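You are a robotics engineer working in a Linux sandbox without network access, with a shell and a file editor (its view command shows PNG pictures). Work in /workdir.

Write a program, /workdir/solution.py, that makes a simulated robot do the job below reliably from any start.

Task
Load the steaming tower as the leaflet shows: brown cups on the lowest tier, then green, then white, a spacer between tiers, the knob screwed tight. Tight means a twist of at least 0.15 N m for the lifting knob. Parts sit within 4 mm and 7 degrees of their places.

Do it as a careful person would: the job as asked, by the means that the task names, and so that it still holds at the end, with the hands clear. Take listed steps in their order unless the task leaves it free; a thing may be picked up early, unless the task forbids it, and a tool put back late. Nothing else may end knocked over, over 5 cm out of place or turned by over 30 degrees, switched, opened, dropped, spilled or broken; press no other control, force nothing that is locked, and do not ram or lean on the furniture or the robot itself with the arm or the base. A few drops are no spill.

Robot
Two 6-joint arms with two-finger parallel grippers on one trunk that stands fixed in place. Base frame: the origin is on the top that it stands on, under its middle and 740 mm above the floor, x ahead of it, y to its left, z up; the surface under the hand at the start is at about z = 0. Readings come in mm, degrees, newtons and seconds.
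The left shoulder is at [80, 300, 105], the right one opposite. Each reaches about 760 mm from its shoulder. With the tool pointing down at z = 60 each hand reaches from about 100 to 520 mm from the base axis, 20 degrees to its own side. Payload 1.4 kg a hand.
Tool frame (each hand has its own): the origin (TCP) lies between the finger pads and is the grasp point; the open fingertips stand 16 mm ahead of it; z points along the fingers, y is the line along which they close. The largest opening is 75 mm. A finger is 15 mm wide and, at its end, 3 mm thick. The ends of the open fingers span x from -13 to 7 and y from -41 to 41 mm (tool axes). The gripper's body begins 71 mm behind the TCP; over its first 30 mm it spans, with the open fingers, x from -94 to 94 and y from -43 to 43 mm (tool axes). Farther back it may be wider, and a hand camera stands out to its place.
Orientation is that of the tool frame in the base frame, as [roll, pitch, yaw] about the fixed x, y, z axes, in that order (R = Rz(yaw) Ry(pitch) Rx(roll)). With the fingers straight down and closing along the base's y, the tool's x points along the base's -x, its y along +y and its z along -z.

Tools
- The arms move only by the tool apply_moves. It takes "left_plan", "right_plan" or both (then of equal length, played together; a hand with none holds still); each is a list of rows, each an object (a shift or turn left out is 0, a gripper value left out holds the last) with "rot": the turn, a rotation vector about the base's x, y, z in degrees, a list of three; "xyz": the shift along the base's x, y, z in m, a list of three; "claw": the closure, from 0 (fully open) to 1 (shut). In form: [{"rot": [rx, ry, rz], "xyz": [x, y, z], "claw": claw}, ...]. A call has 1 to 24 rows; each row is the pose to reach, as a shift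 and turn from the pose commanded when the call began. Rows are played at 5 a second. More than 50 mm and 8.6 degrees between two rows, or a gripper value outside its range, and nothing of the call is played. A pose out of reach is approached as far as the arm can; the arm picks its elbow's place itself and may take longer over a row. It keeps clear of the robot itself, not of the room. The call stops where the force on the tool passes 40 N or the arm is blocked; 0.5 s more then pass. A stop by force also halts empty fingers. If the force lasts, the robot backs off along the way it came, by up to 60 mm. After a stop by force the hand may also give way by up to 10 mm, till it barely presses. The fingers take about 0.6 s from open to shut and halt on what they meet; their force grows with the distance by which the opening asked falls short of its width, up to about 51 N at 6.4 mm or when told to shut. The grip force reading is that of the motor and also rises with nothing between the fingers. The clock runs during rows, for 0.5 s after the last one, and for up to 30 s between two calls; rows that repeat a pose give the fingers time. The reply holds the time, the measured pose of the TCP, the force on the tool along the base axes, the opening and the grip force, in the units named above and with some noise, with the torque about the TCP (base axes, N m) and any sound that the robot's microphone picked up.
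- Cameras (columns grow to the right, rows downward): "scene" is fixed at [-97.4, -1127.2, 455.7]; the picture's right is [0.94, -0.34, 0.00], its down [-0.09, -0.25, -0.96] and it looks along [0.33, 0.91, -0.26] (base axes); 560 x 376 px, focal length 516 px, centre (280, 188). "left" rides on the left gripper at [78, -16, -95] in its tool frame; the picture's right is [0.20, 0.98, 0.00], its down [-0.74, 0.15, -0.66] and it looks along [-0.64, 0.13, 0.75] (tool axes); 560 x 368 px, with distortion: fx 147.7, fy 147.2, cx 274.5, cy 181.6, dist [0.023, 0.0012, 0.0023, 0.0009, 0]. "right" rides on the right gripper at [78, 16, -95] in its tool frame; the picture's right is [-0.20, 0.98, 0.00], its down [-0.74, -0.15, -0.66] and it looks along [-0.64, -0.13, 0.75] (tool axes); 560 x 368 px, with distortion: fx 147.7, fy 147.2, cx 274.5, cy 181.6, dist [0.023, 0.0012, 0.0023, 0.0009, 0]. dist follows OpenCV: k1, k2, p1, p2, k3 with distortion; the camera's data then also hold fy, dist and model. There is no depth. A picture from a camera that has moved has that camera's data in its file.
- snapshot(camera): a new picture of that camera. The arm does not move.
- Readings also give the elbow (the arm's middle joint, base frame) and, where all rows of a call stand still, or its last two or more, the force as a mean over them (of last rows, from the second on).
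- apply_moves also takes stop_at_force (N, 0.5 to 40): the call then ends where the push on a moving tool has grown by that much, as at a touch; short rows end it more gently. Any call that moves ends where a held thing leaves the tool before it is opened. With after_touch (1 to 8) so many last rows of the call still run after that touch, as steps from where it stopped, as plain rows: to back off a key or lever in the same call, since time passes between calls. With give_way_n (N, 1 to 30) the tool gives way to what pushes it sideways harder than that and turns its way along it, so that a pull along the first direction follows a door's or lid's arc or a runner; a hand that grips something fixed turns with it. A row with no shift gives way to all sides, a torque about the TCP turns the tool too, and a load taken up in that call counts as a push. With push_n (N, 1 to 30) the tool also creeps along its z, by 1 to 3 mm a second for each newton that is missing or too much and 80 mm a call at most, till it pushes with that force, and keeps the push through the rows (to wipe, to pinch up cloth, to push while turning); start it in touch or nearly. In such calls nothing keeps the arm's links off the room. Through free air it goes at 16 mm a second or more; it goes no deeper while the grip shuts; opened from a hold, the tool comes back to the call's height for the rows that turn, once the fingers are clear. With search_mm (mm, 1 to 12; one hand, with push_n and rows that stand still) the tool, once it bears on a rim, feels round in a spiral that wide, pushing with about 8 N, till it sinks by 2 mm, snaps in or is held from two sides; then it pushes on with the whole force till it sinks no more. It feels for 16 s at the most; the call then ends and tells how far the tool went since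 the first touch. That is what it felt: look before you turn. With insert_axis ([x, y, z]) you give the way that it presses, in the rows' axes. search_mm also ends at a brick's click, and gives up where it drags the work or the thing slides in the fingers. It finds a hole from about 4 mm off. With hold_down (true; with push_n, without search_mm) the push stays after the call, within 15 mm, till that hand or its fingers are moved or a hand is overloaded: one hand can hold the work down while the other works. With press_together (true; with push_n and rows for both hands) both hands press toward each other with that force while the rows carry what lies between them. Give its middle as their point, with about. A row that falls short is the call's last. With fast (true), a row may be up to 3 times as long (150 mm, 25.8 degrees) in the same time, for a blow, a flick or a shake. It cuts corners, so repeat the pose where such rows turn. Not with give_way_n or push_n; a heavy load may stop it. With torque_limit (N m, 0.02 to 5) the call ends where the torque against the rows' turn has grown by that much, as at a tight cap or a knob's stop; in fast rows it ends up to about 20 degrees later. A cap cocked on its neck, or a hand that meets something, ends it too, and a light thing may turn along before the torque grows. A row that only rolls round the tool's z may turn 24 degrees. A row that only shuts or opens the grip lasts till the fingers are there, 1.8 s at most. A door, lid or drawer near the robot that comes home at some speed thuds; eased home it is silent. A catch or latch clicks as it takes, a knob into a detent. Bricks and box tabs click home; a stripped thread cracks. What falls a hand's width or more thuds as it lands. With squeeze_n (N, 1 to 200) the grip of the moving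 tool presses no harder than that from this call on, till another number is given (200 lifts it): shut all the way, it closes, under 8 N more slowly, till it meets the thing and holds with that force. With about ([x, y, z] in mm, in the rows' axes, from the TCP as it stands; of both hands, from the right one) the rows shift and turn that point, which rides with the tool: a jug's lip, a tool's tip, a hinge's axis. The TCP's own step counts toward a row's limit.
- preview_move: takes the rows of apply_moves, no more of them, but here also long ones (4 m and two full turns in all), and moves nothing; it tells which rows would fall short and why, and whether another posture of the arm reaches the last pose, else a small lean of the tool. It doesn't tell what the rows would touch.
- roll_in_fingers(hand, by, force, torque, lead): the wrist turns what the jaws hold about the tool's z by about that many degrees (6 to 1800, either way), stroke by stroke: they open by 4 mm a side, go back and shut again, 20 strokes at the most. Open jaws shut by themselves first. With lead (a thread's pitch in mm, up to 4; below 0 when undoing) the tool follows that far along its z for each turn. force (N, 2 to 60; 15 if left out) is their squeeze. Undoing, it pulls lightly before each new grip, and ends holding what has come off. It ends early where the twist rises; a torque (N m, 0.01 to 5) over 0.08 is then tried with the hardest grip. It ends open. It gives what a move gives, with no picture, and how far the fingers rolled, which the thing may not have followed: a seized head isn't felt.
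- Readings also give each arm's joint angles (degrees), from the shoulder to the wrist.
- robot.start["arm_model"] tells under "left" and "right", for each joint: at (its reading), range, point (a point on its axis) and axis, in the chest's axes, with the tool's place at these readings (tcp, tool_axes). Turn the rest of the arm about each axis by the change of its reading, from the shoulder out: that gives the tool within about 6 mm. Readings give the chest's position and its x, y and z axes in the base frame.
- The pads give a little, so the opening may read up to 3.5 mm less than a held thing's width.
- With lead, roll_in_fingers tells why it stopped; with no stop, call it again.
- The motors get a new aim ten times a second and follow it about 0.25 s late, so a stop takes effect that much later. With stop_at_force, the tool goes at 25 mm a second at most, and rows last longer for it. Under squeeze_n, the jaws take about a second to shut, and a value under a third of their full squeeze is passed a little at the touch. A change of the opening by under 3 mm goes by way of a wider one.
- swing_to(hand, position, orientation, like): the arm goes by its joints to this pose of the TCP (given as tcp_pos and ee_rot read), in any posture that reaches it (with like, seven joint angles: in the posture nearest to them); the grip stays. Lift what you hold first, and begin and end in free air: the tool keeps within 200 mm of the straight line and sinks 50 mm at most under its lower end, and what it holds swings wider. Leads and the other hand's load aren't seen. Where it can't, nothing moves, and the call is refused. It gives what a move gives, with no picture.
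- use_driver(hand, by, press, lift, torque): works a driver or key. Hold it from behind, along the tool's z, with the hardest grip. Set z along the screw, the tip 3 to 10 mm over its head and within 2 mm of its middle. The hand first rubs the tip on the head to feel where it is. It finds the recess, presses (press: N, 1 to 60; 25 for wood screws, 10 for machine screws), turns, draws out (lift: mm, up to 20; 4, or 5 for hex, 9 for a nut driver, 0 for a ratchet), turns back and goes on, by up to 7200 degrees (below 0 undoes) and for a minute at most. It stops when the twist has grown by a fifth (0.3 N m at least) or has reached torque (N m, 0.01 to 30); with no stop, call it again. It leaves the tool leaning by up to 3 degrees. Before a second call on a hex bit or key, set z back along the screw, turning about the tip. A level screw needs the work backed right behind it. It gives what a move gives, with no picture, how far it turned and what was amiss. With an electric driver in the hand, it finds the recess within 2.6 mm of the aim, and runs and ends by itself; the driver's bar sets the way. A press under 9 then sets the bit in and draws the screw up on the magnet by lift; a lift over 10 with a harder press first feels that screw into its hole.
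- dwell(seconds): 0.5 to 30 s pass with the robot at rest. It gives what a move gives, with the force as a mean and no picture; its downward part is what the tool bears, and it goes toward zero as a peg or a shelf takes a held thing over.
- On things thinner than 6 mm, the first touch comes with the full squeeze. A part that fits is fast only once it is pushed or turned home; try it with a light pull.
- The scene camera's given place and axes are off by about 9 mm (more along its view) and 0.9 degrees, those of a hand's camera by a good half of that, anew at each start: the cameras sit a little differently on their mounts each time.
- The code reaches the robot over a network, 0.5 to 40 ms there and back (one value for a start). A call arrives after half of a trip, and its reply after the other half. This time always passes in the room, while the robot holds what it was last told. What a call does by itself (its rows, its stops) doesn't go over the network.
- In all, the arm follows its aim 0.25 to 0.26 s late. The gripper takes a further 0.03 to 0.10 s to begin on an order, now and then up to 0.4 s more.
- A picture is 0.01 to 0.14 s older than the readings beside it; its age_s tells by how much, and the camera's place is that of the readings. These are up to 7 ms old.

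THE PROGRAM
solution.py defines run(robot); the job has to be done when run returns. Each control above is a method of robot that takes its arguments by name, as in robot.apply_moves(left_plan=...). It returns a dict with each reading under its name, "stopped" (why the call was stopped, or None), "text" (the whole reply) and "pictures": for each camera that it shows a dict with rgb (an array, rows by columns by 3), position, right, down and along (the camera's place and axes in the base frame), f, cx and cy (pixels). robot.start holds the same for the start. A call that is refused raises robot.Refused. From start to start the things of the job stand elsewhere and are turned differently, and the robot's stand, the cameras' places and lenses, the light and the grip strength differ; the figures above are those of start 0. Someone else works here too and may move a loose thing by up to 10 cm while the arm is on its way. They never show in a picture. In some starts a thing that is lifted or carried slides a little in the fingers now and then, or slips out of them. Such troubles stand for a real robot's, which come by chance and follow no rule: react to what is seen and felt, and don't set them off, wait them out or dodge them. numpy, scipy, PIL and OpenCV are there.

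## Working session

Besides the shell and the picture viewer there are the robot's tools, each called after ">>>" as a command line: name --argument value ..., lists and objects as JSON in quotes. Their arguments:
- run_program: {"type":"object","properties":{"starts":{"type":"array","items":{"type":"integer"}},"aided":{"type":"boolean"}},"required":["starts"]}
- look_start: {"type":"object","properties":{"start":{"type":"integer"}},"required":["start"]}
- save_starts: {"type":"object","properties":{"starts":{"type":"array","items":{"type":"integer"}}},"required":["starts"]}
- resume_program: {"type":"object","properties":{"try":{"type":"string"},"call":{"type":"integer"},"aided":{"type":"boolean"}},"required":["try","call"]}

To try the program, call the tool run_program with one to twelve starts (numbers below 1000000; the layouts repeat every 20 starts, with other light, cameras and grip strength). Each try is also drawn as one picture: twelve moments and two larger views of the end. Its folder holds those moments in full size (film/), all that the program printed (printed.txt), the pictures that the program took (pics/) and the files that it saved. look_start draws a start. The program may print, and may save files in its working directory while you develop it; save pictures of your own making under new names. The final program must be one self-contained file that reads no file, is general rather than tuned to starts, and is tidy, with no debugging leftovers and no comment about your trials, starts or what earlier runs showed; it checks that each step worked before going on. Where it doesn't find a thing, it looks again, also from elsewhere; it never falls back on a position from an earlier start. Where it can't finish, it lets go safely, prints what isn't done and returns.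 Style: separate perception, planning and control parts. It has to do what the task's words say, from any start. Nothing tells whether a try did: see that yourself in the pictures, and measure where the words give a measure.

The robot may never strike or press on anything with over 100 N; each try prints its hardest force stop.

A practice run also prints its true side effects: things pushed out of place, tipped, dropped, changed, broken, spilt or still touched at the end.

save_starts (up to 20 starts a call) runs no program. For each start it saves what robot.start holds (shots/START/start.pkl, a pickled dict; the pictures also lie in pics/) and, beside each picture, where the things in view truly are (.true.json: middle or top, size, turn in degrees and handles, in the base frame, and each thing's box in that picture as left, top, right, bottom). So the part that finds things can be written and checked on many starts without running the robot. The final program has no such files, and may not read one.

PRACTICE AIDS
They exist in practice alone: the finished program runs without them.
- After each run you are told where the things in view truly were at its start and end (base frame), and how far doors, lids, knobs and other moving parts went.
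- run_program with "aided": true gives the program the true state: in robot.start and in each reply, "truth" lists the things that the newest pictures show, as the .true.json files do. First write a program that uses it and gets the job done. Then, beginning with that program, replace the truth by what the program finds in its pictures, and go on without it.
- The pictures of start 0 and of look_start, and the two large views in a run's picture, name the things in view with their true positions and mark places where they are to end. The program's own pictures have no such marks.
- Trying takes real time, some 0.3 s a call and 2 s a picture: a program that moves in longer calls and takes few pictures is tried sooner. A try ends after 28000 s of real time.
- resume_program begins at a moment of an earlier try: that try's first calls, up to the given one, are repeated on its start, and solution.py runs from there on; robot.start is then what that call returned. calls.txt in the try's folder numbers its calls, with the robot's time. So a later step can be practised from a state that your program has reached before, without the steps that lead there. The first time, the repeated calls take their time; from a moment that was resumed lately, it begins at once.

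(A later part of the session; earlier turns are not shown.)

>>> run_program --starts '[41,43]' --aided true

```text
start 41: the program ran to its end; ended at 146 s after 94 calls; force stops 0; side effects: tower bean2 is still touched; picture: runs/008_start41/film.png
truly, at the start (base frame, mm): tower base middle [303.0, -155.0, 66.0], turned -91.0 degrees; bean cake cup middle [335.0, -467.0, 13.0], turned 145.0 degrees; bean cake cup middle [173.0, -255.0, 13.0], turned -102.0 degrees; bean cake cup middle [501.0, -377.0, 13.0], turned 2.0 degrees; bean cake cup middle [417.0, -382.0, 13.0], turned -121.0 degrees; tier spacer middle [308.0, -8.0, 13.0], turned -63.0 degrees; cup tier middle [437.0, 49.0, 9.0], turned -80.0 degrees; pandan cake cup middle [201.0, -448.0, 13.0], turned 29.0 degrees; pandan cake cup middle [499.0, -297.0, 13.0], turned -27.0 degrees; pandan cake cup middle [329.0, -382.0, 13.0], turned 94.0 degrees; pandan cake cup middle [515.0, -488.0, 13.0], turned 31.0 degrees; tier spacer middle [220.0, -37.0, 13.0], turned -100.0 degrees; cup tier middle [198.0, 160.0, 9.0], turned -97.0 degrees; shrimp cake cup middle [423.0, -468.0, 13.0], turned -71.0 degrees; shrimp cake cup middle [335.0, -297.0, 13.0], turned 51.0 degrees; shrimp cake cup middle [201.0, -342.0, 13.0], turned -96.0 degrees
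truly, at the end (base frame, mm): tower base middle [303.0, -155.0, 66.0], turned -91.0 degrees; bean cake cup middle [335.0, -467.0, 13.0], turned 145.0 degrees; bean cake cup middle [173.0, -255.0, 13.0], turned -102.0 degrees; bean cake cup middle [501.0, -376.0, 47.0], turned 2.0 degrees; bean cake cup middle [353.0, -157.0, 20.0], turned -85.0 degrees; tier spacer middle [308.0, -8.0, 13.0], turned -63.0 degrees; cup tier middle [437.0, 49.0, 9.0], turned -80.0 degrees; pandan cake cup middle [201.0, -448.0, 13.0], turned 29.0 degrees; pandan cake cup middle [499.0, -297.0, 13.0], turned -27.0 degrees; pandan cake cup middle [329.0, -382.0, 13.0], turned 94.0 degrees; pandan cake cup middle [515.0, -488.0, 13.0], turned 31.0 degrees; tier spacer middle [220.0, -37.0, 13.0], turned -100.0 degrees; cup tier middle [198.0, 160.0, 9.0], turned -97.0 degrees; shrimp cake cup middle [423.0, -468.0, 13.0], turned -71.0 degrees; shrimp cake cup middle [335.0, -297.0, 13.0], turned 51.0 degrees; shrimp cake cup middle [201.0, -342.0, 13.0], turned -96.0 degrees
brown cup: the seat is out of reach with this grasp
Not done: brown cup

start 43: the program ran to its end; ended at 375 s after 275 calls; force stops 1, the hardest at 40 N; side effects: tower tray2 is still touched; picture: runs/008_start43/film.png
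truly, at the start (base frame, mm): tower base middle [322.0, -53.0, 66.0], turned -89.0 degrees; bean cake cup middle [335.0, -367.0, 13.0], turned 145.0 degrees; bean cake cup middle [499.0, -280.0, 13.0], turned 20.0 degrees; bean cake cup middle [417.0, -282.0, 13.0], turned -121.0 degrees; tier spacer middle [216.0, 72.0, 13.0], turned -56.0 degrees; cup tier middle [408.0, 151.0, 9.0], turned -73.0 degrees; pandan cake cup middle [149.0, -346.0, 13.0], turned -9.0 degrees; pandan cake cup middle [499.0, -197.0, 13.0], turned -27.0 degrees; pandan cake cup middle [335.0, -280.0, 13.0], turned 98.0 degrees; pandan cake cup middle [532.0, -390.0, 13.0], turned 44.0 degrees; tier spacer middle [258.0, 148.0, 13.0], turned -55.0 degrees; cup tier middle [293.0, 367.0, 9.0], turned 2.0 degrees; shrimp cake cup middle [424.0, -400.0, 13.0], turned -98.0 degrees; shrimp cake cup middle [335.0, -197.0, 13.0], turned 51.0 degrees; shrimp cake cup middle [245.0, -304.0, 13.0], turned -44.0 degrees; shrimp cake cup middle [417.0, -195.0, 13.0], turned -168.0 degrees
truly, at the end (base frame, mm): tower base middle [322.0, -53.0, 66.0], turned -90.0 degrees; bean cake cup middle [271.0, -54.0, 20.0], turned 163.0 degrees; bean cake cup middle [321.0, -4.0, 20.0], turned -75.0 degrees; tier spacer middle [216.0, 72.0, 13.0], turned -56.0 degrees; cup tier middle [322.0, -53.0, 68.0], turned -94.0 degrees; pandan cake cup middle [149.0, -346.0, 13.0], turned -9.0 degrees; pandan cake cup middle [499.0, -197.0, 13.0], turned -27.0 degrees; pandan cake cup middle [335.0, -280.0, 13.0], turned 98.0 degrees; pandan cake cup middle [532.0, -390.0, 13.0], turned 44.0 degrees; tier spacer middle [321.0, -53.0, 46.0], turned -77.0 degrees; cup tier middle [442.0, 5.0, 148.0], turned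 -87.0 degrees; shrimp cake cup middle [424.0, -400.0, 13.0], turned -98.0 degrees; shrimp cake cup middle [335.0, -197.0, 13.0], turned 51.0 degrees; shrimp cake cup middle [245.0, -304.0, 13.0], turned -44.0 degrees; shrimp cake cup middle [417.0, -195.0, 13.0], turned -168.0 degrees; lifting knob middle [497.0, -8.0, 14.0], turned -83.0 degrees
tier: stopped in row 1 (left hand): the force on the tool passed its limit at 40 N (the readings are from after the stop); the commanded pose is now the measured one
tier: the tower is not in view
Not done: tier
```

```bash
cd /workdir/runs; cat 008_start41/log.txt | cut -c1-130; echo; sed -n '/PLAN spacer/,$p' 008_start43/log.txt | cut -c1-130
```

```text
[58 83] tower [ 307.6 -150.8   19.3    0.     0.    -1.2] {'brown cup': 4, 'green cup': 4, 'white cup': 4, 'spacer': 2, 'tier': 2,
[58 83] PLAN brown cup right cost 7 [ 421.2 -376.5] tilt 0 seat [50.  0. 14.] spot None
[61 103]   track False [0. 0. 0.]
[62 105]   glide z47.5 miss [-1.  -1.1 -1.8] [ 0.   0.4 -0.1] F [0.2 0.1 1.3] w 69.8
[63 106]   glide z31.5 miss [ 0.1 -0.5 -0.6] [-0.2 -0.1 -0. ] F [ 0.6 -0.6  1. ] w 69.8
[65 108]   closed 50.6 26.0
[66 110]   glide z75.5 miss [-2.6 -0.2 -7.1] [ 0.2  1.1 -0.1] F [-0.1  0.5 -2.3] w 50.6
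[67 110]   hold [-0.7 -0.1  4.5] d [ 0.1 -0.1  0. ] [-0.4  1.9 -0. ] w 50.6
[69 114]   hold [-0.7 -0.2  4.5] d [-0. -0.  0.] [ 0.  0. -0.] w 50.6
[69 114]   track True [-0.4  0.1 -0.1]
[70 117]   glide z69.8 miss [-0.  -1.5 -1.1] [ 0.   0.3 -0.4] F [-0.3  0.4  0.7] w 50.6
[71 118]   glide z69.8 miss [ 0.2  0.1 -0.5] [ 0.3  0.  -0.2] F [-0.8 -0.9 -0.8] w 50.6
[72 118]   hold [-1.  -0.3  5. ] d [-0.3 -0.1  0.5] [-0.4 -0.8  0. ] w 50.6
[72 118]   track True [0.2 0.5 0.1]
[73 120]   glide z46.3 miss [-0.9 -0.1 -1. ] [0.1 0.4 0. ] F [ 0.2 -0.1  0.5] w 50.6
[74 121]   glide z46.3 miss [ 0.1 -1.3 -0.7] [-0.1  0.2 -0.3] F [-1.7 -0.4 -1.5] w 50.6
[75 122]   glide z46.3 miss [ 0.5 -0.6 -0.4] [-0.   0.1 -0.1] F [-1.5 -1.1 -1.6] w 50.6
[76 123]   glide z46.3 miss [ 0.4 -0.3 -0.4] [-0.   0.1 -0.1] F [-0.5 -0.4 -1.1] w 50.6
[77 124]   glide z38.8 miss [-1.2 -1.1 -0.3] [-0.2  0.2 -0.1] F [ 0.8 -0.3  2.8] w 50.6
[78 126]   glide z38.8 miss [ 0.4 -0.8 -0.2] [-0.1  0.2 -0.2] F [-3.1 -1.8  0.6] w 50.6
[81 129]   glide z70.3 miss [-2.  -1.2 -2.2] [-0.2  0.5 -0.1] F [-0.3 -0.4 -1.8] w 63.7
[82 129]   track True [ 0.  0. -0.]
[82 129] PLAN brown cup right cost 7 [ 505.9 -370.3] tilt 5 seat [ 0. 50. 14.] spot None
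[85 136]   track False [0. 0. 0.]
[86 137]   glide z47.4 miss [-0.4  0.   4.1] [ 0.1 -0.4 -0.2] F [ 1.6 -0.1  0.6] w 69.6
[87 138]   glide z47.4 miss [1.2 0.6 3.6] [ 0.1 -0.6 -0.1] F [-4.2  0.5 -0.9] w 69.6
[88 140]   glide z47.4 miss [-0.3  0.  -5.6] [ 0.4  0.7 -0.3] F [-2.7  0.7  0.1] w 69.6
[89 141]   glide z47.4 miss [-0.2  0.4 -4.9] [ 0.4  0.4 -0.1] F [ 1.5 -0.2  0. ] w 69.6
[90 142]   glide z31.4 miss [ 0.4 -0.1 -0.5] [ 0.3  0.2 -0.3] F [ 4.8 -0.6  0.5] w 69.6
[92 144]   closed 50.9 25.6
[93 146]   glide z73.1 miss [  0.    0.7 -10.9] [-0.1 -0.2  0.1] F [ 2.3 -1.1 -1.2] w 50.9
[94 146]   hold [-1.8 -0.2  2.1] d [-0.1 -0.2 -0.1] [-0.1  0.7  0. ] w 50.9
[94 146] HITCH in bring the seat is out of reach with this grasp

[169 242] PLAN spacer right cost 7 [259.6 149.7] tilt 15 seat [ 0.  0. 34.] spot None
[172 249]   track False [0. 0. 0.]
[173 251]   glide z45.4 miss [-0.3 -0.9 -3.9] [-0.5  0.4 -0. ] F [1.9 3.6 0.7] w 42.0
[174 252]   glide z45.4 miss [ 1.   0.4 -3.5] [-0.1  0.2 -0.1] F [ 0.6  2.2 -0.5] w 42.0
[175 253]   glide z45.4 miss [-0.6 -1.8 -2.7] [-0.2  0.3 -0.1] F [2.6 5.6 0.9] w 42.0
[176 254]   glide z45.4 miss [ 0.6 -1.1 -1.3] [ 0.1  0.2 -0.1] F [-0.   0.2 -1.1] w 42.0
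[177 255]   glide z29.4 miss [-1.3 -2.6 -4.3] [-0.3  0.4  0. ] F [1.1 1.3 1.3] w 42.0
[178 256]   glide z29.4 miss [-0.8 -2.8 -4.4] [-0.4  0.5 -0.1] F [-1.9 -3.2 -0.9] w 42.0
[179 258]   glide z29.4 miss [0.2 0.5 0.8] [0.3 0.2 0. ] F [-1.9 -4.5 -1.2] w 42.0
[181 260]   closed 20.8 27.4
[182 261]   glide z76.0 miss [1.2 1.7 1.8] [ 0.7 -0.2 -0.1] F [-1.6 -3.7 -1.5] w 20.8
[183 261]   hold [-4.   0.   6.2] d [0. 0. 0.] [0. 0. 0.] w 20.8
[185 265]   hold [-4.4 -0.   6.3] d [-0.4 -0.   0.1] [-0. -0.  0.] w 20.8
[185 265]   track True [ 0.9 -0.1 -0. ]
[186 266]   glide z168.0 miss [-2.2  0.7 -1.1] [-0.4  0.1  0.2] F [2.  3.  1.4] w 20.8
[187 267]   glide z168.0 miss [ 0.7 -0.1  0.3] [-0.1 -0.1 -0.2] F [-0.9 -0.1 -1.8] w 20.8
[188 267]   hold [-4.6 -0.3  6.3] d [-0.2 -0.3  0. ] [ 0. -0. -0.] w 20.8
[188 267]   track True [-0.2 -0.   0.1]
[189 268]   glide z166.0 miss [-0.3 -1.5 -5.3] [-0.6  0.4 -0.3] F [2.2 2.1 1.4] w 20.8
[190 270]   glide z166.0 miss [-0.4 -2.3 -2.9] [-0.6  0.4 -0.3] F [-0.1  0.5 -1.7] w 20.8
[191 271]   glide z166.0 miss [-0.2 -1.4 -2.1] [-0.4  0.2 -0.3] F [-0.1 -0.8 -2.2] w 20.8
[192 272]   glide z166.0 miss [2.3 0.6 2.5] [ 0.2 -0.4 -0.3] F [-0.7 -0.3 -2.2] w 20.8
[193 273]   glide z166.0 miss [-0.3 -1.  -0.8] [-0.4  0.2 -0.2] F [2.2 1.6 1.3] w 20.8
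[194 274]   glide z166.0 miss [ 0.5 -1.4  0.8] [-0.3  0.1 -0.3] F [-1.  -0.8 -1.8] w 20.8
[195 275]   glide z158.0 miss [-0.5 -1.1 -3.9] [-0.7  0.5 -0.2] F [2.4 1.5 1.1] w 20.8
[197 276]   glide z150.0 miss [ 1.4 -0.  -2.5] [-0.4  0.2 -0.3] F [2.3 2.7 1.2] w 20.8
[199 278]   glide z142.0 miss [1.9 1.  0.7] [ 0.4 -0.7 -0.2] F [2.8 2.7 1.4] w 20.8
[201 279]   glide z134.0 miss [2.  0.8 0.1] [ 0.3 -0.5 -0.2] F [0.5 0.8 0.7] w 20.8
[203 281]   glide z75.6 miss [ 1.6  1.8 -0.8] [ 0.4 -0.5 -0.1] F [0.6 0.4 1.2] w 20.8
[206 284]   glide z158.0 miss [-0.4 -0.8 -1.9] [-0.3  0.2 -0.6] F [-2.6 -2.1 -2.2] w 33.0
[207 284]   track True [ 0.3  0.3 -0.1]
[207 284] PLAN tier left cost 8 [408.8 150.9] tilt 25 seat [ 0.   0.  37.3] spot None
[211 296]   track False [0. 0. 0.]
[212 298]   glide z36.6 miss [-0.5  1.6 -0.2] [0.1 0.1 0.3] F [0.2 0.7 1.2] w 44.3
[213 299]   glide z20.6 miss [-3.8  2.3  0.1] [0.4 0.7 0.3] F [-1.4  1.1  4.8] w 44.3
[214 300]   glide z20.6 miss [2.2 0.5 0.3] [-0.  -0.4  0.4] F [-3.5  1.   1.9] w 44.3
[215 302]   glide z20.6 miss [ 4.1 -1.   0.3] [-0.4 -1.1  0.3] F [ 2.4 -0.1  1.2] w 44.3
[216 303]   glide z20.6 miss [1.4 0.7 0.3] [-0.  -0.3  0.4] F [-2.   0.6 -0.5] w 44.3
[218 304]   closed 23.3 56.9
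[219 306]   glide z65.8 miss [-6.6  2.3 -9.4] [ 0.9  2.1 -0.1] F [ 0.2  0.4 -3.9] w 23.3
[220 306]   hold [ 2.4 -0.3 18.6] d [-0.1 -0.3  0.5] [-0.1 -0.5 -0.2] w 23.3
[222 310]   hold [ 2.4 -0.1 18.5] d [ 0.1  0.1 -0.2] [0.2 0.2 0.1] w 23.3
[222 310]   track False [0. 0. 0.]
[224 312]   hold [ 2.4  0.  18.4] d [ 0.   0.2 -0. ] [0.2 0.2 0.2] w 23.3
[224 312]   track False [0. 0. 0.]
[226 314]   hold [ 2.4  0.  18.4] d [0. 0. 0.] [ 0. -0. -0.] w 22.9
[226 314]   track True [ 0.4 -2.9  0.1]
[228 318]   glide z158.0 miss [-0.5  0.2 -6.3] [0.9 0.8 0.3] F [ 2.9 -3.6 -0.1] w 22.9
[229 319]   glide z158.0 miss [ 0.8 -0.5  1.3] [-0.4 -0.1  0.3] F [ 0.9 -1.3 -2.2] w 22.9
[230 320]   glide z158.0 miss [-1.6  1.4 -3.2] [0.2 0.3 0.2] F [ 2.6 -3.4 -0.3] w 22.9
[231 321]   glide z158.0 miss [-0.8  2.2 -3.9] [0.3 0.4 0.3] F [-0.8  0.2 -2.9] w 22.9
[232 321]   hold [ 2.4  0.  18.4] d [0. 0. 0.] [ 0. -0. -0.] w 22.9
[232 321]   track False [0. 0. 0.]
[233 322]   glide z156.0 miss [ 0.3 -1.2 -1.3] [0.  0.3 0.2] F [-2.1  3.4 -3.8] w 22.9
[234 324]   glide z156.0 miss [ -1.9   3.5 -11.2] [1.3 1.1 0.3] F [ 1.  -1.9 -1. ] w 22.9
[235 325]   glide z156.0 miss [-1.7  2.3 -9.4] [1.  0.9 0.2] F [ 0.2  0.5 -3.7] w 22.9
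[236 326]   glide z156.0 miss [ 0.6  0.2 -2.3] [0.2 0.2 0.4] F [-0.2 -0.3 -3.5] w 22.9
[237 327]   glide z156.0 miss [ 0.2 -0.1  0.6] [-0.2  0.   0.2] F [ 1.1 -0.5 -3. ] w 22.9
[238 328]   glide z156.0 miss [0.5 0.5 0.4] [-0.2 -0.   0.3] F [ 0.8 -1.8 -2.3] w 22.9
[239 330]   glide z148.0 miss [-2.5  3.2 -4.8] [0.9 0.7 0.3] F [ 2.5 -2.7 -0.5] w 22.9
[241 331]   glide z140.0 miss [ 0.2  1.8 -1.8] [0.4 0.2 0.3] F [ 2.3 -3.8  0.8] w 22.9
[243 332]   glide z132.0 miss [-0.5  1.1  5.5] [-0.4 -0.3  0.2] F [ 2.6 -2.2  2.4] w 22.9
[245 333]   glide z124.0 miss [-0.3  1.5 11.4] [-0.7 -0.6  0.3] F [-1.4  0.4 11. ] w 22.9
[247 336]   glide z74.8 miss [-0.5  0.2 10. ] [-0.6 -0.5  0.3] F [-0.9  2.5 13.5] w 22.9
[249 336] HITCH in place stopped in row 1 (left hand): the force on the tool passed its limit at 40 N (the readings are from after
[251 339]   glide z80.2 miss [ 0.7  0.7 -0.3] [0.  0.  0.1] F [-0.7  0.8  0. ] w 44.1
[252 339]   track False [0. 0. 0.]
[252 339] PLAN tier left cost 8 [293.7 367. ] tilt 25 seat [ 0.   0.  37.3] spot None
[255 345]   track False [0. 0. 0.]
[256 347]   glide z36.6 miss [-0.5 -0.1 -1.2] [-0.3  0.5  0.1] F [-0.3  0.6  1.4] w 44.1
[257 348]   glide z20.6 miss [-3.5 -0.9  0.7] [-0.6  1.4  0.2] F [-2.  -0.6  7.5] w 44.1
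[258 349]   glide z20.6 miss [1.2 0.  0.7] [ 0.1 -1.   0.2] F [-0.2  0.7  4. ] w 44.1
[259 350]   glide z20.6 miss [3.1 0.9 0.7] [-0.  -0.3  0.3] F [-1.6 -0.9 -0.2] w 44.1
[260 352]   glide z20.6 miss [-0.3 -1.   0.7] [ 0.1 -0.5 -0. ] F [2.1 1.3 0.9] w 44.1
[262 353]   closed 23.3 56.4
[263 355]   glide z66.4 miss [-6.2 -1.8 -3.9] [-0.5  1.5  0.1] F [ 0.3 -0.6 -3.6] w 23.3
[264 355]   hold [ 1.7 -0.2 18.9] d [-0.1 -0.2 -0.3] [ 0.1  0.1 -0.1] w 23.3
[267 363]   hold [ 1.8 -0.2 18.8] d [ 0.1  0.  -0.2] [ 0.1  0.2 -0.1] w 23.3
[267 363]   track False [0. 0. 0.]
[269 365]   hold [ 1.9 -0.5 18.9] d [ 0.1 -0.4  0.1] [ 1.5  0.1 -0.7] w 23.3
[269 365]   track False [0. 0. 0.]
[271 368]   hold [ 1.8 -0.5 19. ] d [-0.   0.   0.1] [-0.  -0.1  0. ] w 23.3
[271 368]   track False [0. 0. 0.]
[273 371]   hold [ 1.8 -0.5 19. ] d [-0.   0.1  0.1] [ 0.1 -0.   0. ] w 23.3
[273 371]   track False [0. 0. 0.]
[275 375]   hold [ 1.9 -0.5 19. ] d [ 0.1 -0.  -0.1] [-0.1  0.1 -0. ] w 23.3
[275 375]   track False [0. 0. 0.]
[275 375] HITCH in bring the tower is not in view
```

View /workdir/runs/008_start43/film.png

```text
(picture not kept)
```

```bash
cd /workdir; ls; ls runs; wc -l src/*; cat src/10_head.py src/15_model.py
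```

```text
dev
pics
runs
shots
solution.py
src
start0
v
002_start0
003_start11
003_start13
003_start19
004_start1
004_start2
005_start1
006_start20
006_start22
006_start24
006_start26
006_start27
006_start28
006_start31
006_start34
006_start36
006_start38
007_start41
007_start42
007_start43
008_start41
008_start43
  150 src/10_head.py
   64 src/15_model.py
  313 src/20_view.py
  345 src/30_calib.py
  335 src/40_plan.py
  140 src/50_control.py
  227 src/60_job.py
 1574 total
"""Loads the steaming tower: cups, spacers and tiers in the leaflet's order, then the knob.

Lengths are in mm, angles in radians, poses are 4 x 4 matrices in the base frame.
The file has five parts: models, perception, planning, control and the job itself.
"""
import copy
import functools
import itertools
from dataclasses import dataclass, field

import cv2
import numpy as np
from scipy import ndimage
from scipy.optimize import least_squares
from scipy.spatial import ConvexHull
from scipy.spatial.transform import Rotation

# ======================================================================================
# Models: geometry, the parts, the arms
# ======================================================================================

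DEG = np.pi / 180
QUARTER = np.pi / 2
X, Y, Z = range(3)


def turn(axis, angle):
    """The pose (or array of poses) turned about a coordinate axis."""
    angle = np.asarray(angle, float)
    pose = np.zeros(angle.shape + (4, 4))
    i, j = (axis + 1) % 3, (axis + 2) % 3
    pose[..., axis, axis] = pose[..., 3, 3] = 1
    pose[..., i, i] = pose[..., j, j] = np.cos(angle)
    pose[..., j, i] = np.sin(angle)
    pose[..., i, j] = -pose[..., j, i]
    return pose


def shift(x=0.0, y=0.0, z=0.0):
    pose = np.eye(4)
    pose[:3, 3] = x, y, z
    return pose


def inverse(pose):
    return np.linalg.inv(pose)


def carry(pose, points):
    return points @ pose[:3, :3].T + pose[:3, 3]


def twist(step):
    """The pose made of a shift and a rotation vector."""
    pose = shift(*step[:3])
    pose[:3, :3] = Rotation.from_rotvec(step[3:]).as_matrix()
    return pose


def gap(a, b):
    """The shift and rotation vector that lead from pose a to pose b, in a's axes."""
    between = inverse(a) @ b
    spin = Rotation.from_matrix(between[..., :3, :3]).as_rotvec()
    return np.concatenate([between[..., :3, 3], spin], axis=-1)


def norm(vectors):
    return np.linalg.norm(vectors, axis=-1)


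def wrap(angle, period=2 * np.pi):
    return (angle + period / 2) % period - period / 2


def yaw_of(pose):
    return np.arctan2(pose[1, 0], pose[0, 0])


def lean_of(pose):
    return np.arccos(np.clip(pose[2, 2], -1, 1))


def upright(xy, z=0.0, yaw=0.0):
    return shift(xy[0], xy[1], z) @ turn(Z, yaw)


def compass(count, start=0.0):
    """Level unit vectors, evenly spread."""
    angles = start + np.arange(count) * 2 * np.pi / count
    return np.c_[np.cos(angles), np.sin(angles), np.zeros(count)]


# A part's frame lies on its axis, in the face that the camera measures: the rim of a cup
# or spacer, the top of the knob, the upper side of a disc. FACE is its height over the foot.
CUPS = ("brown cup", "green cup", "white cup")
FACE = {**dict.fromkeys(CUPS, 26.0), "spacer": 26.0, "knob": 28.0, "tier": 3.3, "base": 19.3}
RADIUS = {**dict.fromkeys(CUPS, 26.0), "spacer": 10.0, "knob": 15.0, "tier": 82.0, "base": 82.0}
DISCS = ("tier", "base")
HOLES = 50 * compass(4)
HOLE_RADIUS, HUB_RADIUS = 22.0, 12.0
HUB_TOP, COLLAR_TOP, POST_TOP, STUD_TOP, SEATED_RIM = 13.7, 8.0, 95.0, 112.7, 14.0    # over a disc's face
VENTS = np.vstack([radius * compass(4, QUARTER / 2 + aside)
                   for radius, aside in ((30, 0), (46, 0), (60, 0), (72, 0.11), (72, -0.11))])

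SIDE = {"left": -1, "right": 1}
UPPER_ARM, FOREARM, WRIST, TOOL = (0, 0, 264), (-60, 0, 245), (0, 0, 74.03), (44, 0, 166.27)
SHOULDER_OFFSET = 20.0
JOINT_LOW = np.array([-140, -88, 2, -88, -88, -118]) * DEG
JOINT_HIGH = np.array([140, 118, 175, 88, 88, 118]) * DEG
MOUNT = {"left": twist([78, -16, -95, -0.5995, -0.4896, 1.3038]),
         "right": twist([78, 16, -95, -0.5135, -0.6330, 1.6895])}


def shoulder(hand):
    return np.array([60.0, -300.0 * SIDE[hand], 105.0])


def chain(joints):
    """Tool pose(s) relative to the arm's first joint."""
    q = np.moveaxis(np.asarray(joints), -1, 0)
    return (turn(Z, q[0]) @ shift(SHOULDER_OFFSET) @ turn(Y, q[1]) @ shift(*UPPER_ARM)
            @ turn(Y, q[2]) @ shift(*FOREARM) @ turn(Y, q[3]) @ shift(*WRIST)
            @ turn(X, q[4]) @ turn(Z, q[5]) @ shift(*TOOL))


def forward(hand, joints):
    """Tool pose(s) as the motors reckon them."""
    return shift(*shoulder(hand)) @ chain(joints)


def backward(hand, pose):
    """Joint angles for tool pose(s) as the motors reckon them; NaN beyond the arm's length."""
    wrist = (pose @ shift(*-np.array(TOOL)))[..., :3, 3] - shoulder(hand)
    swing = np.arctan2(wrist[..., 1], wrist[..., 0])
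    rest = turn(Z, -swing) @ pose
    pitch = np.arctan2(rest[..., 0, 2], rest[..., 2, 2]) % (2 * np.pi)
    out = norm(wrist[..., :2]) - SHOULDER_OFFSET - WRIST[2] * np.sin(pitch)
    up = wrist[..., 2] - WRIST[2] * np.cos(pitch)
    upper, fore = norm(UPPER_ARM), norm(FOREARM)
    cosine = (out ** 2 + up ** 2 - upper ** 2 - fore ** 2) / (2 * upper * fore)
    bend = np.arccos(np.where(abs(cosine) < 0.995, cosine, np.nan))
    lift = np.arctan2(out, up) - np.arctan2(fore * np.sin(bend), upper + fore * cosine)
    elbow = bend + np.arctan2(-FOREARM[0], FOREARM[2])
    return np.stack([swing, lift, elbow, pitch - lift - elbow, -np.arcsin(rest[..., 1, 2]),
                     np.arctan2(rest[..., 1, 0], rest[..., 1, 1])], axis=-1)


def within_limits(joints, margin=0.0):
    return ((joints > JOINT_LOW + margin) & (joints < JOINT_HIGH - margin)).all(axis=-1)


def gravity_torques(joints):
    """Rough load of the arm's own weight on each joint, in N m."""
    pitch = np.cumsum(np.moveaxis(joints, -1, 0)[1:4], axis=0)
    hand = 1.3 * np.sin(pitch[2])
    fore = hand + 4.4 * np.sin(pitch[1] - 0.24)
    upper = fore + 7.8 * np.sin(pitch[0])
    return np.stack([0 * hand, upper, fore, hand, 0 * hand, 0 * hand], axis=-1)


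class ArmModel:
    """Where an arm's tool and camera truly are, given its joint readings.

    The errors are each joint's offset, its play and its give under load, then a twist of the
    arm's stand and a twist of the camera on its mount."""

    SPREAD = np.r_[np.r_[0.5, 0.7, 0.7, 2.5, 2.0, 2.5, [0.1] * 6, [0.15] * 6] * DEG,
                   10, 4, 3, np.r_[0.3, 1.2, 0.2] * DEG, 4, 4, 5, [0.5 * DEG] * 3]

    def __init__(self, hand, rest):
        self.hand = hand
        self.errors = np.zeros(len(self.SPREAD))
        self.expected = self.errors.copy()
        # The readings are truest at the rest posture: errors that move the TCP there are unlikely.
        drift = np.array([(self.tool(rest, nudge=1e-5 * unit) - self.tool(rest))[:3, 3] / 1e-5
                          for unit in np.eye(len(self.SPREAD))])
        self.certainty = np.diag(self.SPREAD ** -2.0) + drift @ drift.T

    def tool(self, joints, lag=0.0, nudge=0.0):
        offset, play, give, stand, _ = np.split(self.errors + nudge, 5)
        true = joints + offset + play * np.tanh(lag / (0.3 * DEG)) + give * gravity_torques(joints)
        return shift(*shoulder(self.hand)) @ twist(stand) @ chain(true)

    def mount(self, nudge=0.0):
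        return MOUNT[self.hand] @ twist((self.errors + nudge)[-6:])

    def camera(self, joints, lag=0.0, nudge=0.0):
        return self.tool(joints, lag, nudge) @ self.mount(nudge)

    def joints(self, pose):
        """The joint readings at which the tool truly has the given pose(s)."""
        offset, _, give, stand, _ = np.split(self.errors, 5)
        foot = shift(*shoulder(self.hand))
        joints = backward(self.hand, foot @ inverse(foot @ twist(stand)) @ pose) - offset
        return joints - give * gravity_torques(joints - give * gravity_torques(joints))


def box(xs, ys, zs):
    return np.array(list(itertools.product(xs, ys, zs)), float)


def hand_pieces(hand, opening):
    """Corners of the convex pieces of a hand in its tool frame; the camera's own come last."""
    half, side = opening / 2, SIDE[hand]
    neck = box((-30, 7.5), (0, 8), [-15])
    finger = [np.r_[box((-5, 5), (0, 3), [16]), neck], np.r_[neck, box((-75, 7.5), (0, 24), [-55])],
              box((-94, 7.5), (0, 24), (-57, -70))]
    pieces = [(piece + [0, half, 0]) * [1, way, 1] for way in (-1, 1) for piece in finger]
    pieces += [box((-94, 7.5), (-38, 38), (-61, -71)), box((-86, -2), (-46, 46), (-71, -90))]
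    pieces += [np.vstack([31 * compass(12) + [-TOOL[0], 0, z] for z in (-98, -195)])]
    pieces += [carry(MOUNT[hand], box((-13, 13), (-13, 13), (-25, 0)))]
    pieces += [np.r_[box([-15], (-6, 6), (-112, -124)), box([85], 16 * side + np.r_[-6, 6], (-98, -110))]]
    return pieces
```

```bash
cd /workdir; cat src/20_view.py
```

```text
# ======================================================================================
# Perception: pictures
# ======================================================================================

# Colours as (log red/green, log blue/green), in a picture balanced on the table top.
TABLE, WHITE = (-0.2, -0.07), (0.0, 0.0)
YELLOW, ORANGE, LIME = (0.12, -0.76), (0.56, -0.57), (-0.18, -0.32)


def tint(rgb):
    logs = np.log(np.maximum(rgb[..., :3], 0) + 0.03)
    return logs[..., ::2] - logs[..., 1:2]


def likeness(tints, colour, spread):
    away = (tints - np.float32(colour)) / np.float32(spread)
    return np.exp(-0.5 * (away[..., 0] ** 2 + away[..., 1] ** 2))


def greyness(tints):
    """0 on the table, 1 on anything grey or warmer."""
    return np.clip(1 + (0.65 * tints[..., 0] + 0.35 * tints[..., 1]) / 0.155, 0, 1)


def bare(rgb):
    """Where the colours are those of the bare table."""
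    return (likeness(tint(rgb), TABLE, (0.07, 0.05)) > 0.4) & (rgb[..., 1] > 0.5)


def brightness(rgb):
    return rgb[..., :3] @ np.float32([0.45, 0.35, 0.2])


def table_colour(rgb):
    """The mean colour of the table top: the commonest greenish one in the picture."""
    small = cv2.resize(rgb, None, fx=0.25, fy=0.25, interpolation=cv2.INTER_AREA)
    small = small.reshape(-1, 3).astype(np.float32)
    tints = tint(small / 140)
    weight = likeness(tints, TABLE, 0.06) * (small[:, 1] > 60)
    for spread in (0.04, 0.02, 0.02, 0.02):
        weight = likeness(tints, np.average(tints, 0, weight + 1e-9), spread) * (small[:, 1] > 60)
    return np.average(small, 0, weight + 1e-9)


def grid(half, step):
    """Points of a level square; columns run along x, rows along y."""
    line = np.arange(-round(half / step), round(half / step) + 1, dtype=np.float32) * step
    x, y = np.meshgrid(line, line)
    return np.dstack([x, y, np.zeros_like(x)])


def ring_mean(image, step, inner, outer):
    radius = norm(grid(outer, step))
    kernel = ((radius >= inner) & (radius <= outer)).astype(np.float32)
    return cv2.filter2D(image.astype(np.float32), -1, kernel / kernel.sum(),
                        borderType=cv2.BORDER_CONSTANT)


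def peaks(score, least, apart):
    """Row and column of the local maxima, best first."""
    tops = np.argwhere((score > least) & (score >= cv2.dilate(score, np.ones((apart, apart)))))
    return sorted(map(tuple, tops), key=lambda at: -score[at])


class Lens:
    def __init__(self, picture):
        self.focal = np.array([picture["f"], picture.get("fy", picture["f"])])
        self.centre = np.array([picture["cx"], picture["cy"]]) - 0.5
        self.distortion = picture.get("dist", np.zeros(5))

    def pixels(self, points):
        """Column and row of points in the camera's frame; those behind it land far outside."""
        depth = np.maximum(points[..., 2], 1e-3)
        x, y = np.clip(points[..., 0] / depth, -9, 9), np.clip(points[..., 1] / depth, -9, 9)
        k1, k2, p1, p2, k3 = self.distortion
        r = x * x + y * y
        gain = 1 + r * (k1 + r * (k2 + r * k3))
        bent = np.stack([x * gain + 2 * p1 * x * y + p2 * (r + 2 * x * x),
                         y * gain + p1 * (r + 2 * y * y) + 2 * p2 * x * y], axis=-1)
        return bent * self.focal + self.centre


class View:
    """A hand camera's picture, balanced on the table, with the pose that it was taken from."""

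    def __init__(self, rgb, lens, table, camera):
        balance = np.exp([TABLE[0], 0, TABLE[1]]) / table
        self.image = np.dstack([rgb * balance.astype(np.float32), np.ones(rgb.shape[:2])]).astype(np.float32)
        self.lens, self.camera = lens, camera

    def copy(self):
        return copy.deepcopy(self)

    def pixels(self, frame, points):
        return self.lens.pixels(carry(inverse(self.camera) @ frame, points))

    def eye(self, frame):
        return (inverse(frame) @ self.camera)[:3, 3]

    def sample(self, frame, points, method=cv2.INTER_LINEAR):
        """Colours at a 2-D array of points of a frame, and which of them can be seen."""
        values = cv2.remap(self.image, self.pixels(frame, points).astype(np.float32), None, method)
        return values[..., :3], values[..., 3] > 0.99

    def paint(self, mask, frame, pieces):
        """Marks in a mask where convex pieces, given by their corners, appear."""
        for corners in pieces:
            local = carry(inverse(self.camera) @ frame, corners)
            local = local[local[:, 2] > 0.2 * norm(local)]
            if len(local) > 2:
                cv2.fillConvexPoly(mask, cv2.convexHull(self.lens.pixels(local).round().astype(np.int32)), 1)

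    def hide(self, frame, pieces, margin=1):
        mask = np.zeros(self.image.shape[:2], np.uint8)
        self.paint(mask, frame, pieces)
        self.image[cv2.dilate(mask, np.ones((2 * margin + 1,) * 2)) > 0, 3] = 0

    def pixel_size(self, frame, points, ways):
        """How far an edge across each way must move to move by one pixel."""
        here = self.pixels(frame, points)
        out = self.pixels(frame, points + ways) - here
        along = self.pixels(frame, points + np.cross([0, 0, 1], ways)) - here
        return norm(along) / (abs(out[:, 0] * along[:, 1] - out[:, 1] * along[:, 0]) + 1e-9) + 1e-3


@dataclass
class Sighting:
    kind: str
    pose: np.ndarray
    information: np.ndarray     # inverse covariance of a twist of that pose
    share: float                # how much of the part's outline or pattern was found


def adjust(view, frame, points, ways, offsets, slack, blur=0.0):
    """Moves a frame so that points of its plane appear shifted by offsets along their ways.

    slack bounds the six parts of the twist, blur a common bias of the offsets in pixels.
    Gives the new frame, its information matrix and which points agree with it."""
    ray = points - view.eye(frame)
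    pull = ways - np.outer((ray * ways).sum(1) / ray[:, 2], [0, 0, 1])
    size = view.pixel_size(frame, points, ways)
    noise = 0.25 * size + 0.05
    system = np.c_[pull, np.cross(points, pull), size] / noise[:, None]
    wanted = offsets / noise
    prior = np.diag(1 / (np.r_[slack, blur] + 1e-6) ** 2)
    weight = np.ones(len(points))
    for scale in (12, 8, 5, 3, 2, 2, 2):
        normal = system.T @ (system * weight[:, None])
        step = np.linalg.solve(normal + prior, system.T @ (weight * wanted))
        miss = system @ step - wanted
        weight = 1 / (1 + (miss / scale) ** 2) ** 2
    information = normal[:6, :6] - np.outer(normal[:6, 6], normal[6, :6]) / (normal + prior)[6, 6]
    return frame @ twist(step[:6]), information, abs(miss) < 2.5


def radial_edges(view, frame, points, ways, reach, mix, order=1):
    """Offsets along ways to a colour mix's steepest fall (order 1) or sharpest ridge (order 2),
    and where there is one."""
    steps = np.linspace(-reach - 1.5, reach + 1.5, 41)
    rgb, seen = view.sample(frame, points[:, None] + steps[:, None] * ways[:, None], cv2.INTER_CUBIC)
    pitch, levels = steps[1] - steps[0], rgb @ np.float32(mix)
    levels -= levels.mean(1, keepdims=True)
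    mark = -ndimage.gaussian_filter1d(levels, 0.4 * order / pitch, order=order, mode="nearest")
    rows, best = np.arange(len(points)), mark[:, 1:-1].argmax(1) + 1
    before, top, after = (mark[rows, best + k] for k in (-1, 0, 1))
    offsets = steps[best] + pitch * np.clip(0.5 * (before - after) / (before - 2 * top + after - 1e-9), -1, 1)
    clear = ndimage.minimum_filter1d(seen, int(2 / pitch) | 1)[rows, best]
    strong = top * (view.pixel_size(frame, points, ways) / pitch) ** order > 0.03 / order ** 2
    return offsets, clear & strong & (abs(offsets) < reach)


def outline(eye, circles, ways, choose):
    """Outline of coaxial circles (radius, height) as seen on the plane through the origin."""
    radius, height = np.array(circles, float).T
    scale = eye[2] / (eye[2] - height)
    rims = (np.outer(1 - scale, eye * [1, 1, 0])[:, None] + (scale * radius)[:, None, None] * ways)
    return rims[choose((rims * ways).sum(2), axis=0), np.arange(len(ways))]


# For each round part: the circles that make its clearest outline, whether that is their
# overlap or their hull, the colour mix that marks it, and whether as an edge or a ridge.
OUTLINES = {
    "brown cup": (((24.1, -0.3), (23.0, -2.1)), np.argmin, (0, 0.5, 0.5), 1),
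    "green cup": (((24.0, -0.4), (22.85, -2.3)), np.argmin, (1, 0.5, -0.8), 1),
    "white cup": (((25.9, -0.5),), np.argmax, (1, 0, 0), 1),
    "spacer": (((9.2, -0.5),), np.argmax, (1, 0, 0), 2),
    "knob": (((14.5, -2), (14.5, -12), (8, -28)), np.argmax, (0, -1, 0), 1),
}
LOOSE, LEVEL = (40, 40, 40, 0.1, 0.1, 0.2), (40, 40, 0, 0, 0, 0.2)


def fit_round(view, kind, frame, slack=LOOSE, reaches=(5, 3, 2)):
    """Fits a round part's outline, beginning at a rough pose."""
    circles, choose, mix, order = OUTLINES[kind]
    ways = compass(48)
    for reach in reaches:
        points = outline(view.eye(frame), circles, ways, choose)
        offsets, found = radial_edges(view, frame, points, ways, reach, mix, order)
        if found.sum() < 16:
            return None
        frame, information, agree = adjust(view, frame, points[found], ways[found], offsets[found],
                                           (*slack[:5], 0), blur=0.4)
    information[5] = information[:, 5] = 0
    return Sighting(kind, frame, information / 3, agree.sum() / len(ways))


def find_cups(view, frame, half):
    """Cups whose rims lie near the plane of a frame, within a square around its origin."""
    step, points = 3.0, grid(half, 3.0)
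    rgb, seen = view.sample(frame, points)
    tints, lit = tint(rgb), seen & (rgb.max(2) > 0.5)
    white = likeness(tints, WHITE, 0.09) * lit
    patterns = ((likeness(tints, YELLOW, (0.14, 0.25)) * lit, white),
                (white, likeness(tints, LIME, (0.08, 0.13)) * lit),
                (likeness(tints, ORANGE, 0.18) * lit, white))
    cups = []
    for kind, (topping, filling) in zip(CUPS, patterns):
        score = ring_mean(topping, step, 0, 11) * ring_mean(filling, step, 16, 22)
        for at in peaks(score, 0.22, 13)[:8]:
            cup = fit_round(view, kind, frame @ shift(*points[at]))
            if cup and cup.share > 0.65:
                cups.append(cup)
    return cups


def find_spacers(view, frame, half):
    """Spacers: a grey ring round a dark bore, with the table or its mirror image all round."""
    step, points = 1.5, grid(half, 1.5)
    rgb, seen = view.sample(frame, points)
    tints, light = tint(rgb), np.log(rgb[..., 0] + 0.1)
    grey, warm = greyness(tints), tints[..., 0] > 0.07
    ring = ring_mean(light, step, 7.5, 10.5)
    score = (np.clip(ring - ring_mean(light, step, 0, 6), 0, 0.6)
             * np.clip(ring_mean(grey - 2 * warm, step, 7, 10.5) - 1.5 * ring_mean(grey * seen, step, 14, 20), 0, 1)
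             * (ring > ring_mean(light, step, 14, 20) - 0.25) * (ring_mean(seen, step, 0, 12) > 0.99))
    spacers = [fit_round(view, "spacer", frame @ shift(*points[at]), LEVEL, (3, 2))
               for at in peaks(score, 0.08, 15)[:6]]
    return [spacer for spacer in spacers if spacer and spacer.share > 0.6]


def find_knobs(view, frame, half):
    """Knobs: a round black head with little else that is black near it."""
    step, points = 2.0, grid(half, 2.0)
    rgb, seen = view.sample(frame @ shift(z=-8), points)
    light = brightness(rgb)
    around = ring_mean(light * seen, step, 26, 40) / (ring_mean(seen, step, 26, 40) + 1e-3)
    black = (light < 0.6 * around) & (norm(tint(rgb)) < 0.25)
    score = ring_mean(black & seen, step, 0, 15) - 2 * ring_mean((light < 0.4) & seen, step, 28, 36)
    knobs = [fit_round(view, "knob", frame @ shift(*points[at]), LEVEL, (6, 4, 3))
             for at in peaks(score, 0.5, 15)[:6]]
    return [knob for knob in knobs if knob and knob.share > 0.7]


def hollowness(light, size):
    """The least and the mean curvature of brightness: both are high on a dark spot of that size."""
    light = light - light.mean(axis=(-2, -1), keepdims=True)
    xx, yy, xy = (size ** 2 * ndimage.gaussian_filter(light, size, order, mode="nearest", axes=(-2, -1))
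                  for order in ((0, 2), (2, 0), (1, 1)))
    return (xx + yy) / 2 - np.hypot((xx - yy) / 2, xy), (xx + yy) / 2


def fit_disc(view, kind, frame, reaches=(6, 4, 2, 1.5), slack=LOOSE):
    """Fits the pattern of steam vents, beginning at a rough pose."""
    step = 0.5
    for reach in reaches:
        window = grid(reach + 5, step)
        side, rim = len(window), 10
        rgb, seen = view.sample(frame, (VENTS[:, None, None] + window).reshape(-1, side, 3))
        light = np.log(brightness(rgb) + 0.06).reshape(-1, side, side)
        hollow, depth = hollowness(light, 1.6 / step)
        clear = ndimage.minimum_filter(seen.reshape(light.shape), (1, 13, 13))
        points, offsets = [], []
        for k, vent in enumerate(VENTS):
            inner = hollow[k, rim:-rim, rim:-rim]
            row, column = np.add(np.unravel_index(inner.argmax(), inner.shape), rim)
            inside = rim < min(row, column) and max(row, column) < side - rim - 1
            if inside and inner.max() > 0.02 and clear[k, row, column]:
                near = np.s_[row - 3:row + 4, column - 3:column + 4]
                weight = np.maximum(depth[k][near] - 0.6 * depth[k][near].max(), 0)
                points.append(vent)
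                offsets.append(np.tensordot(weight, window[near][..., :2]) / weight.sum())
        if len(points) < 6:
            return None
        ways = np.tile(np.eye(3)[:2], (len(points), 1))
        frame, information, agree = adjust(view, frame, np.repeat(points, 2, 0), ways, np.ravel(offsets), slack)
    return Sighting(kind, frame, information, agree.reshape(-1, 2).all(1).sum() / len(VENTS))


def disc_template(step, yaw, scale):
    points = grid(100, step) / scale
    template = np.select([norm(points) < RADIUS["tier"], norm(points) < RADIUS["tier"] + 10], [1, -1])
    for hole in carry(turn(Z, yaw), HOLES):
        template[norm(points - hole) < HOLE_RADIUS] = -1
    return (template / abs(template).sum()).astype(np.float32)


def find_discs(view, frame, half, scales=(0.92, 1.0, 1.08)):
    """Empty discs near the plane of a frame, within a square around its origin."""
    step, points = 4.0, grid(half, 4.0)
    rgb, seen = view.sample(frame, points)
    metal = (np.clip(4 * greyness(tint(rgb)) - 2, -1, 1) * seen).astype(np.float32)
    shapes = list(itertools.product(np.arange(9) * QUARTER / 9, scales))
    scores = np.array([cv2.filter2D(metal, -1, disc_template(step, *shape), borderType=cv2.BORDER_CONSTANT)
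                       for shape in shapes])
    discs, eye = [], view.eye(frame)
    for at in peaks(scores.max(0), 0.42, 31)[:4]:
        yaw, scale = shapes[scores[:, at[0], at[1]].argmax()]
        disc = fit_disc(view, "tier", frame @ shift(*(eye + (points[at] - eye) / scale)) @ turn(Z, yaw))
        if disc and disc.share >= 0.45:
            discs.append(disc)
    return discs
```

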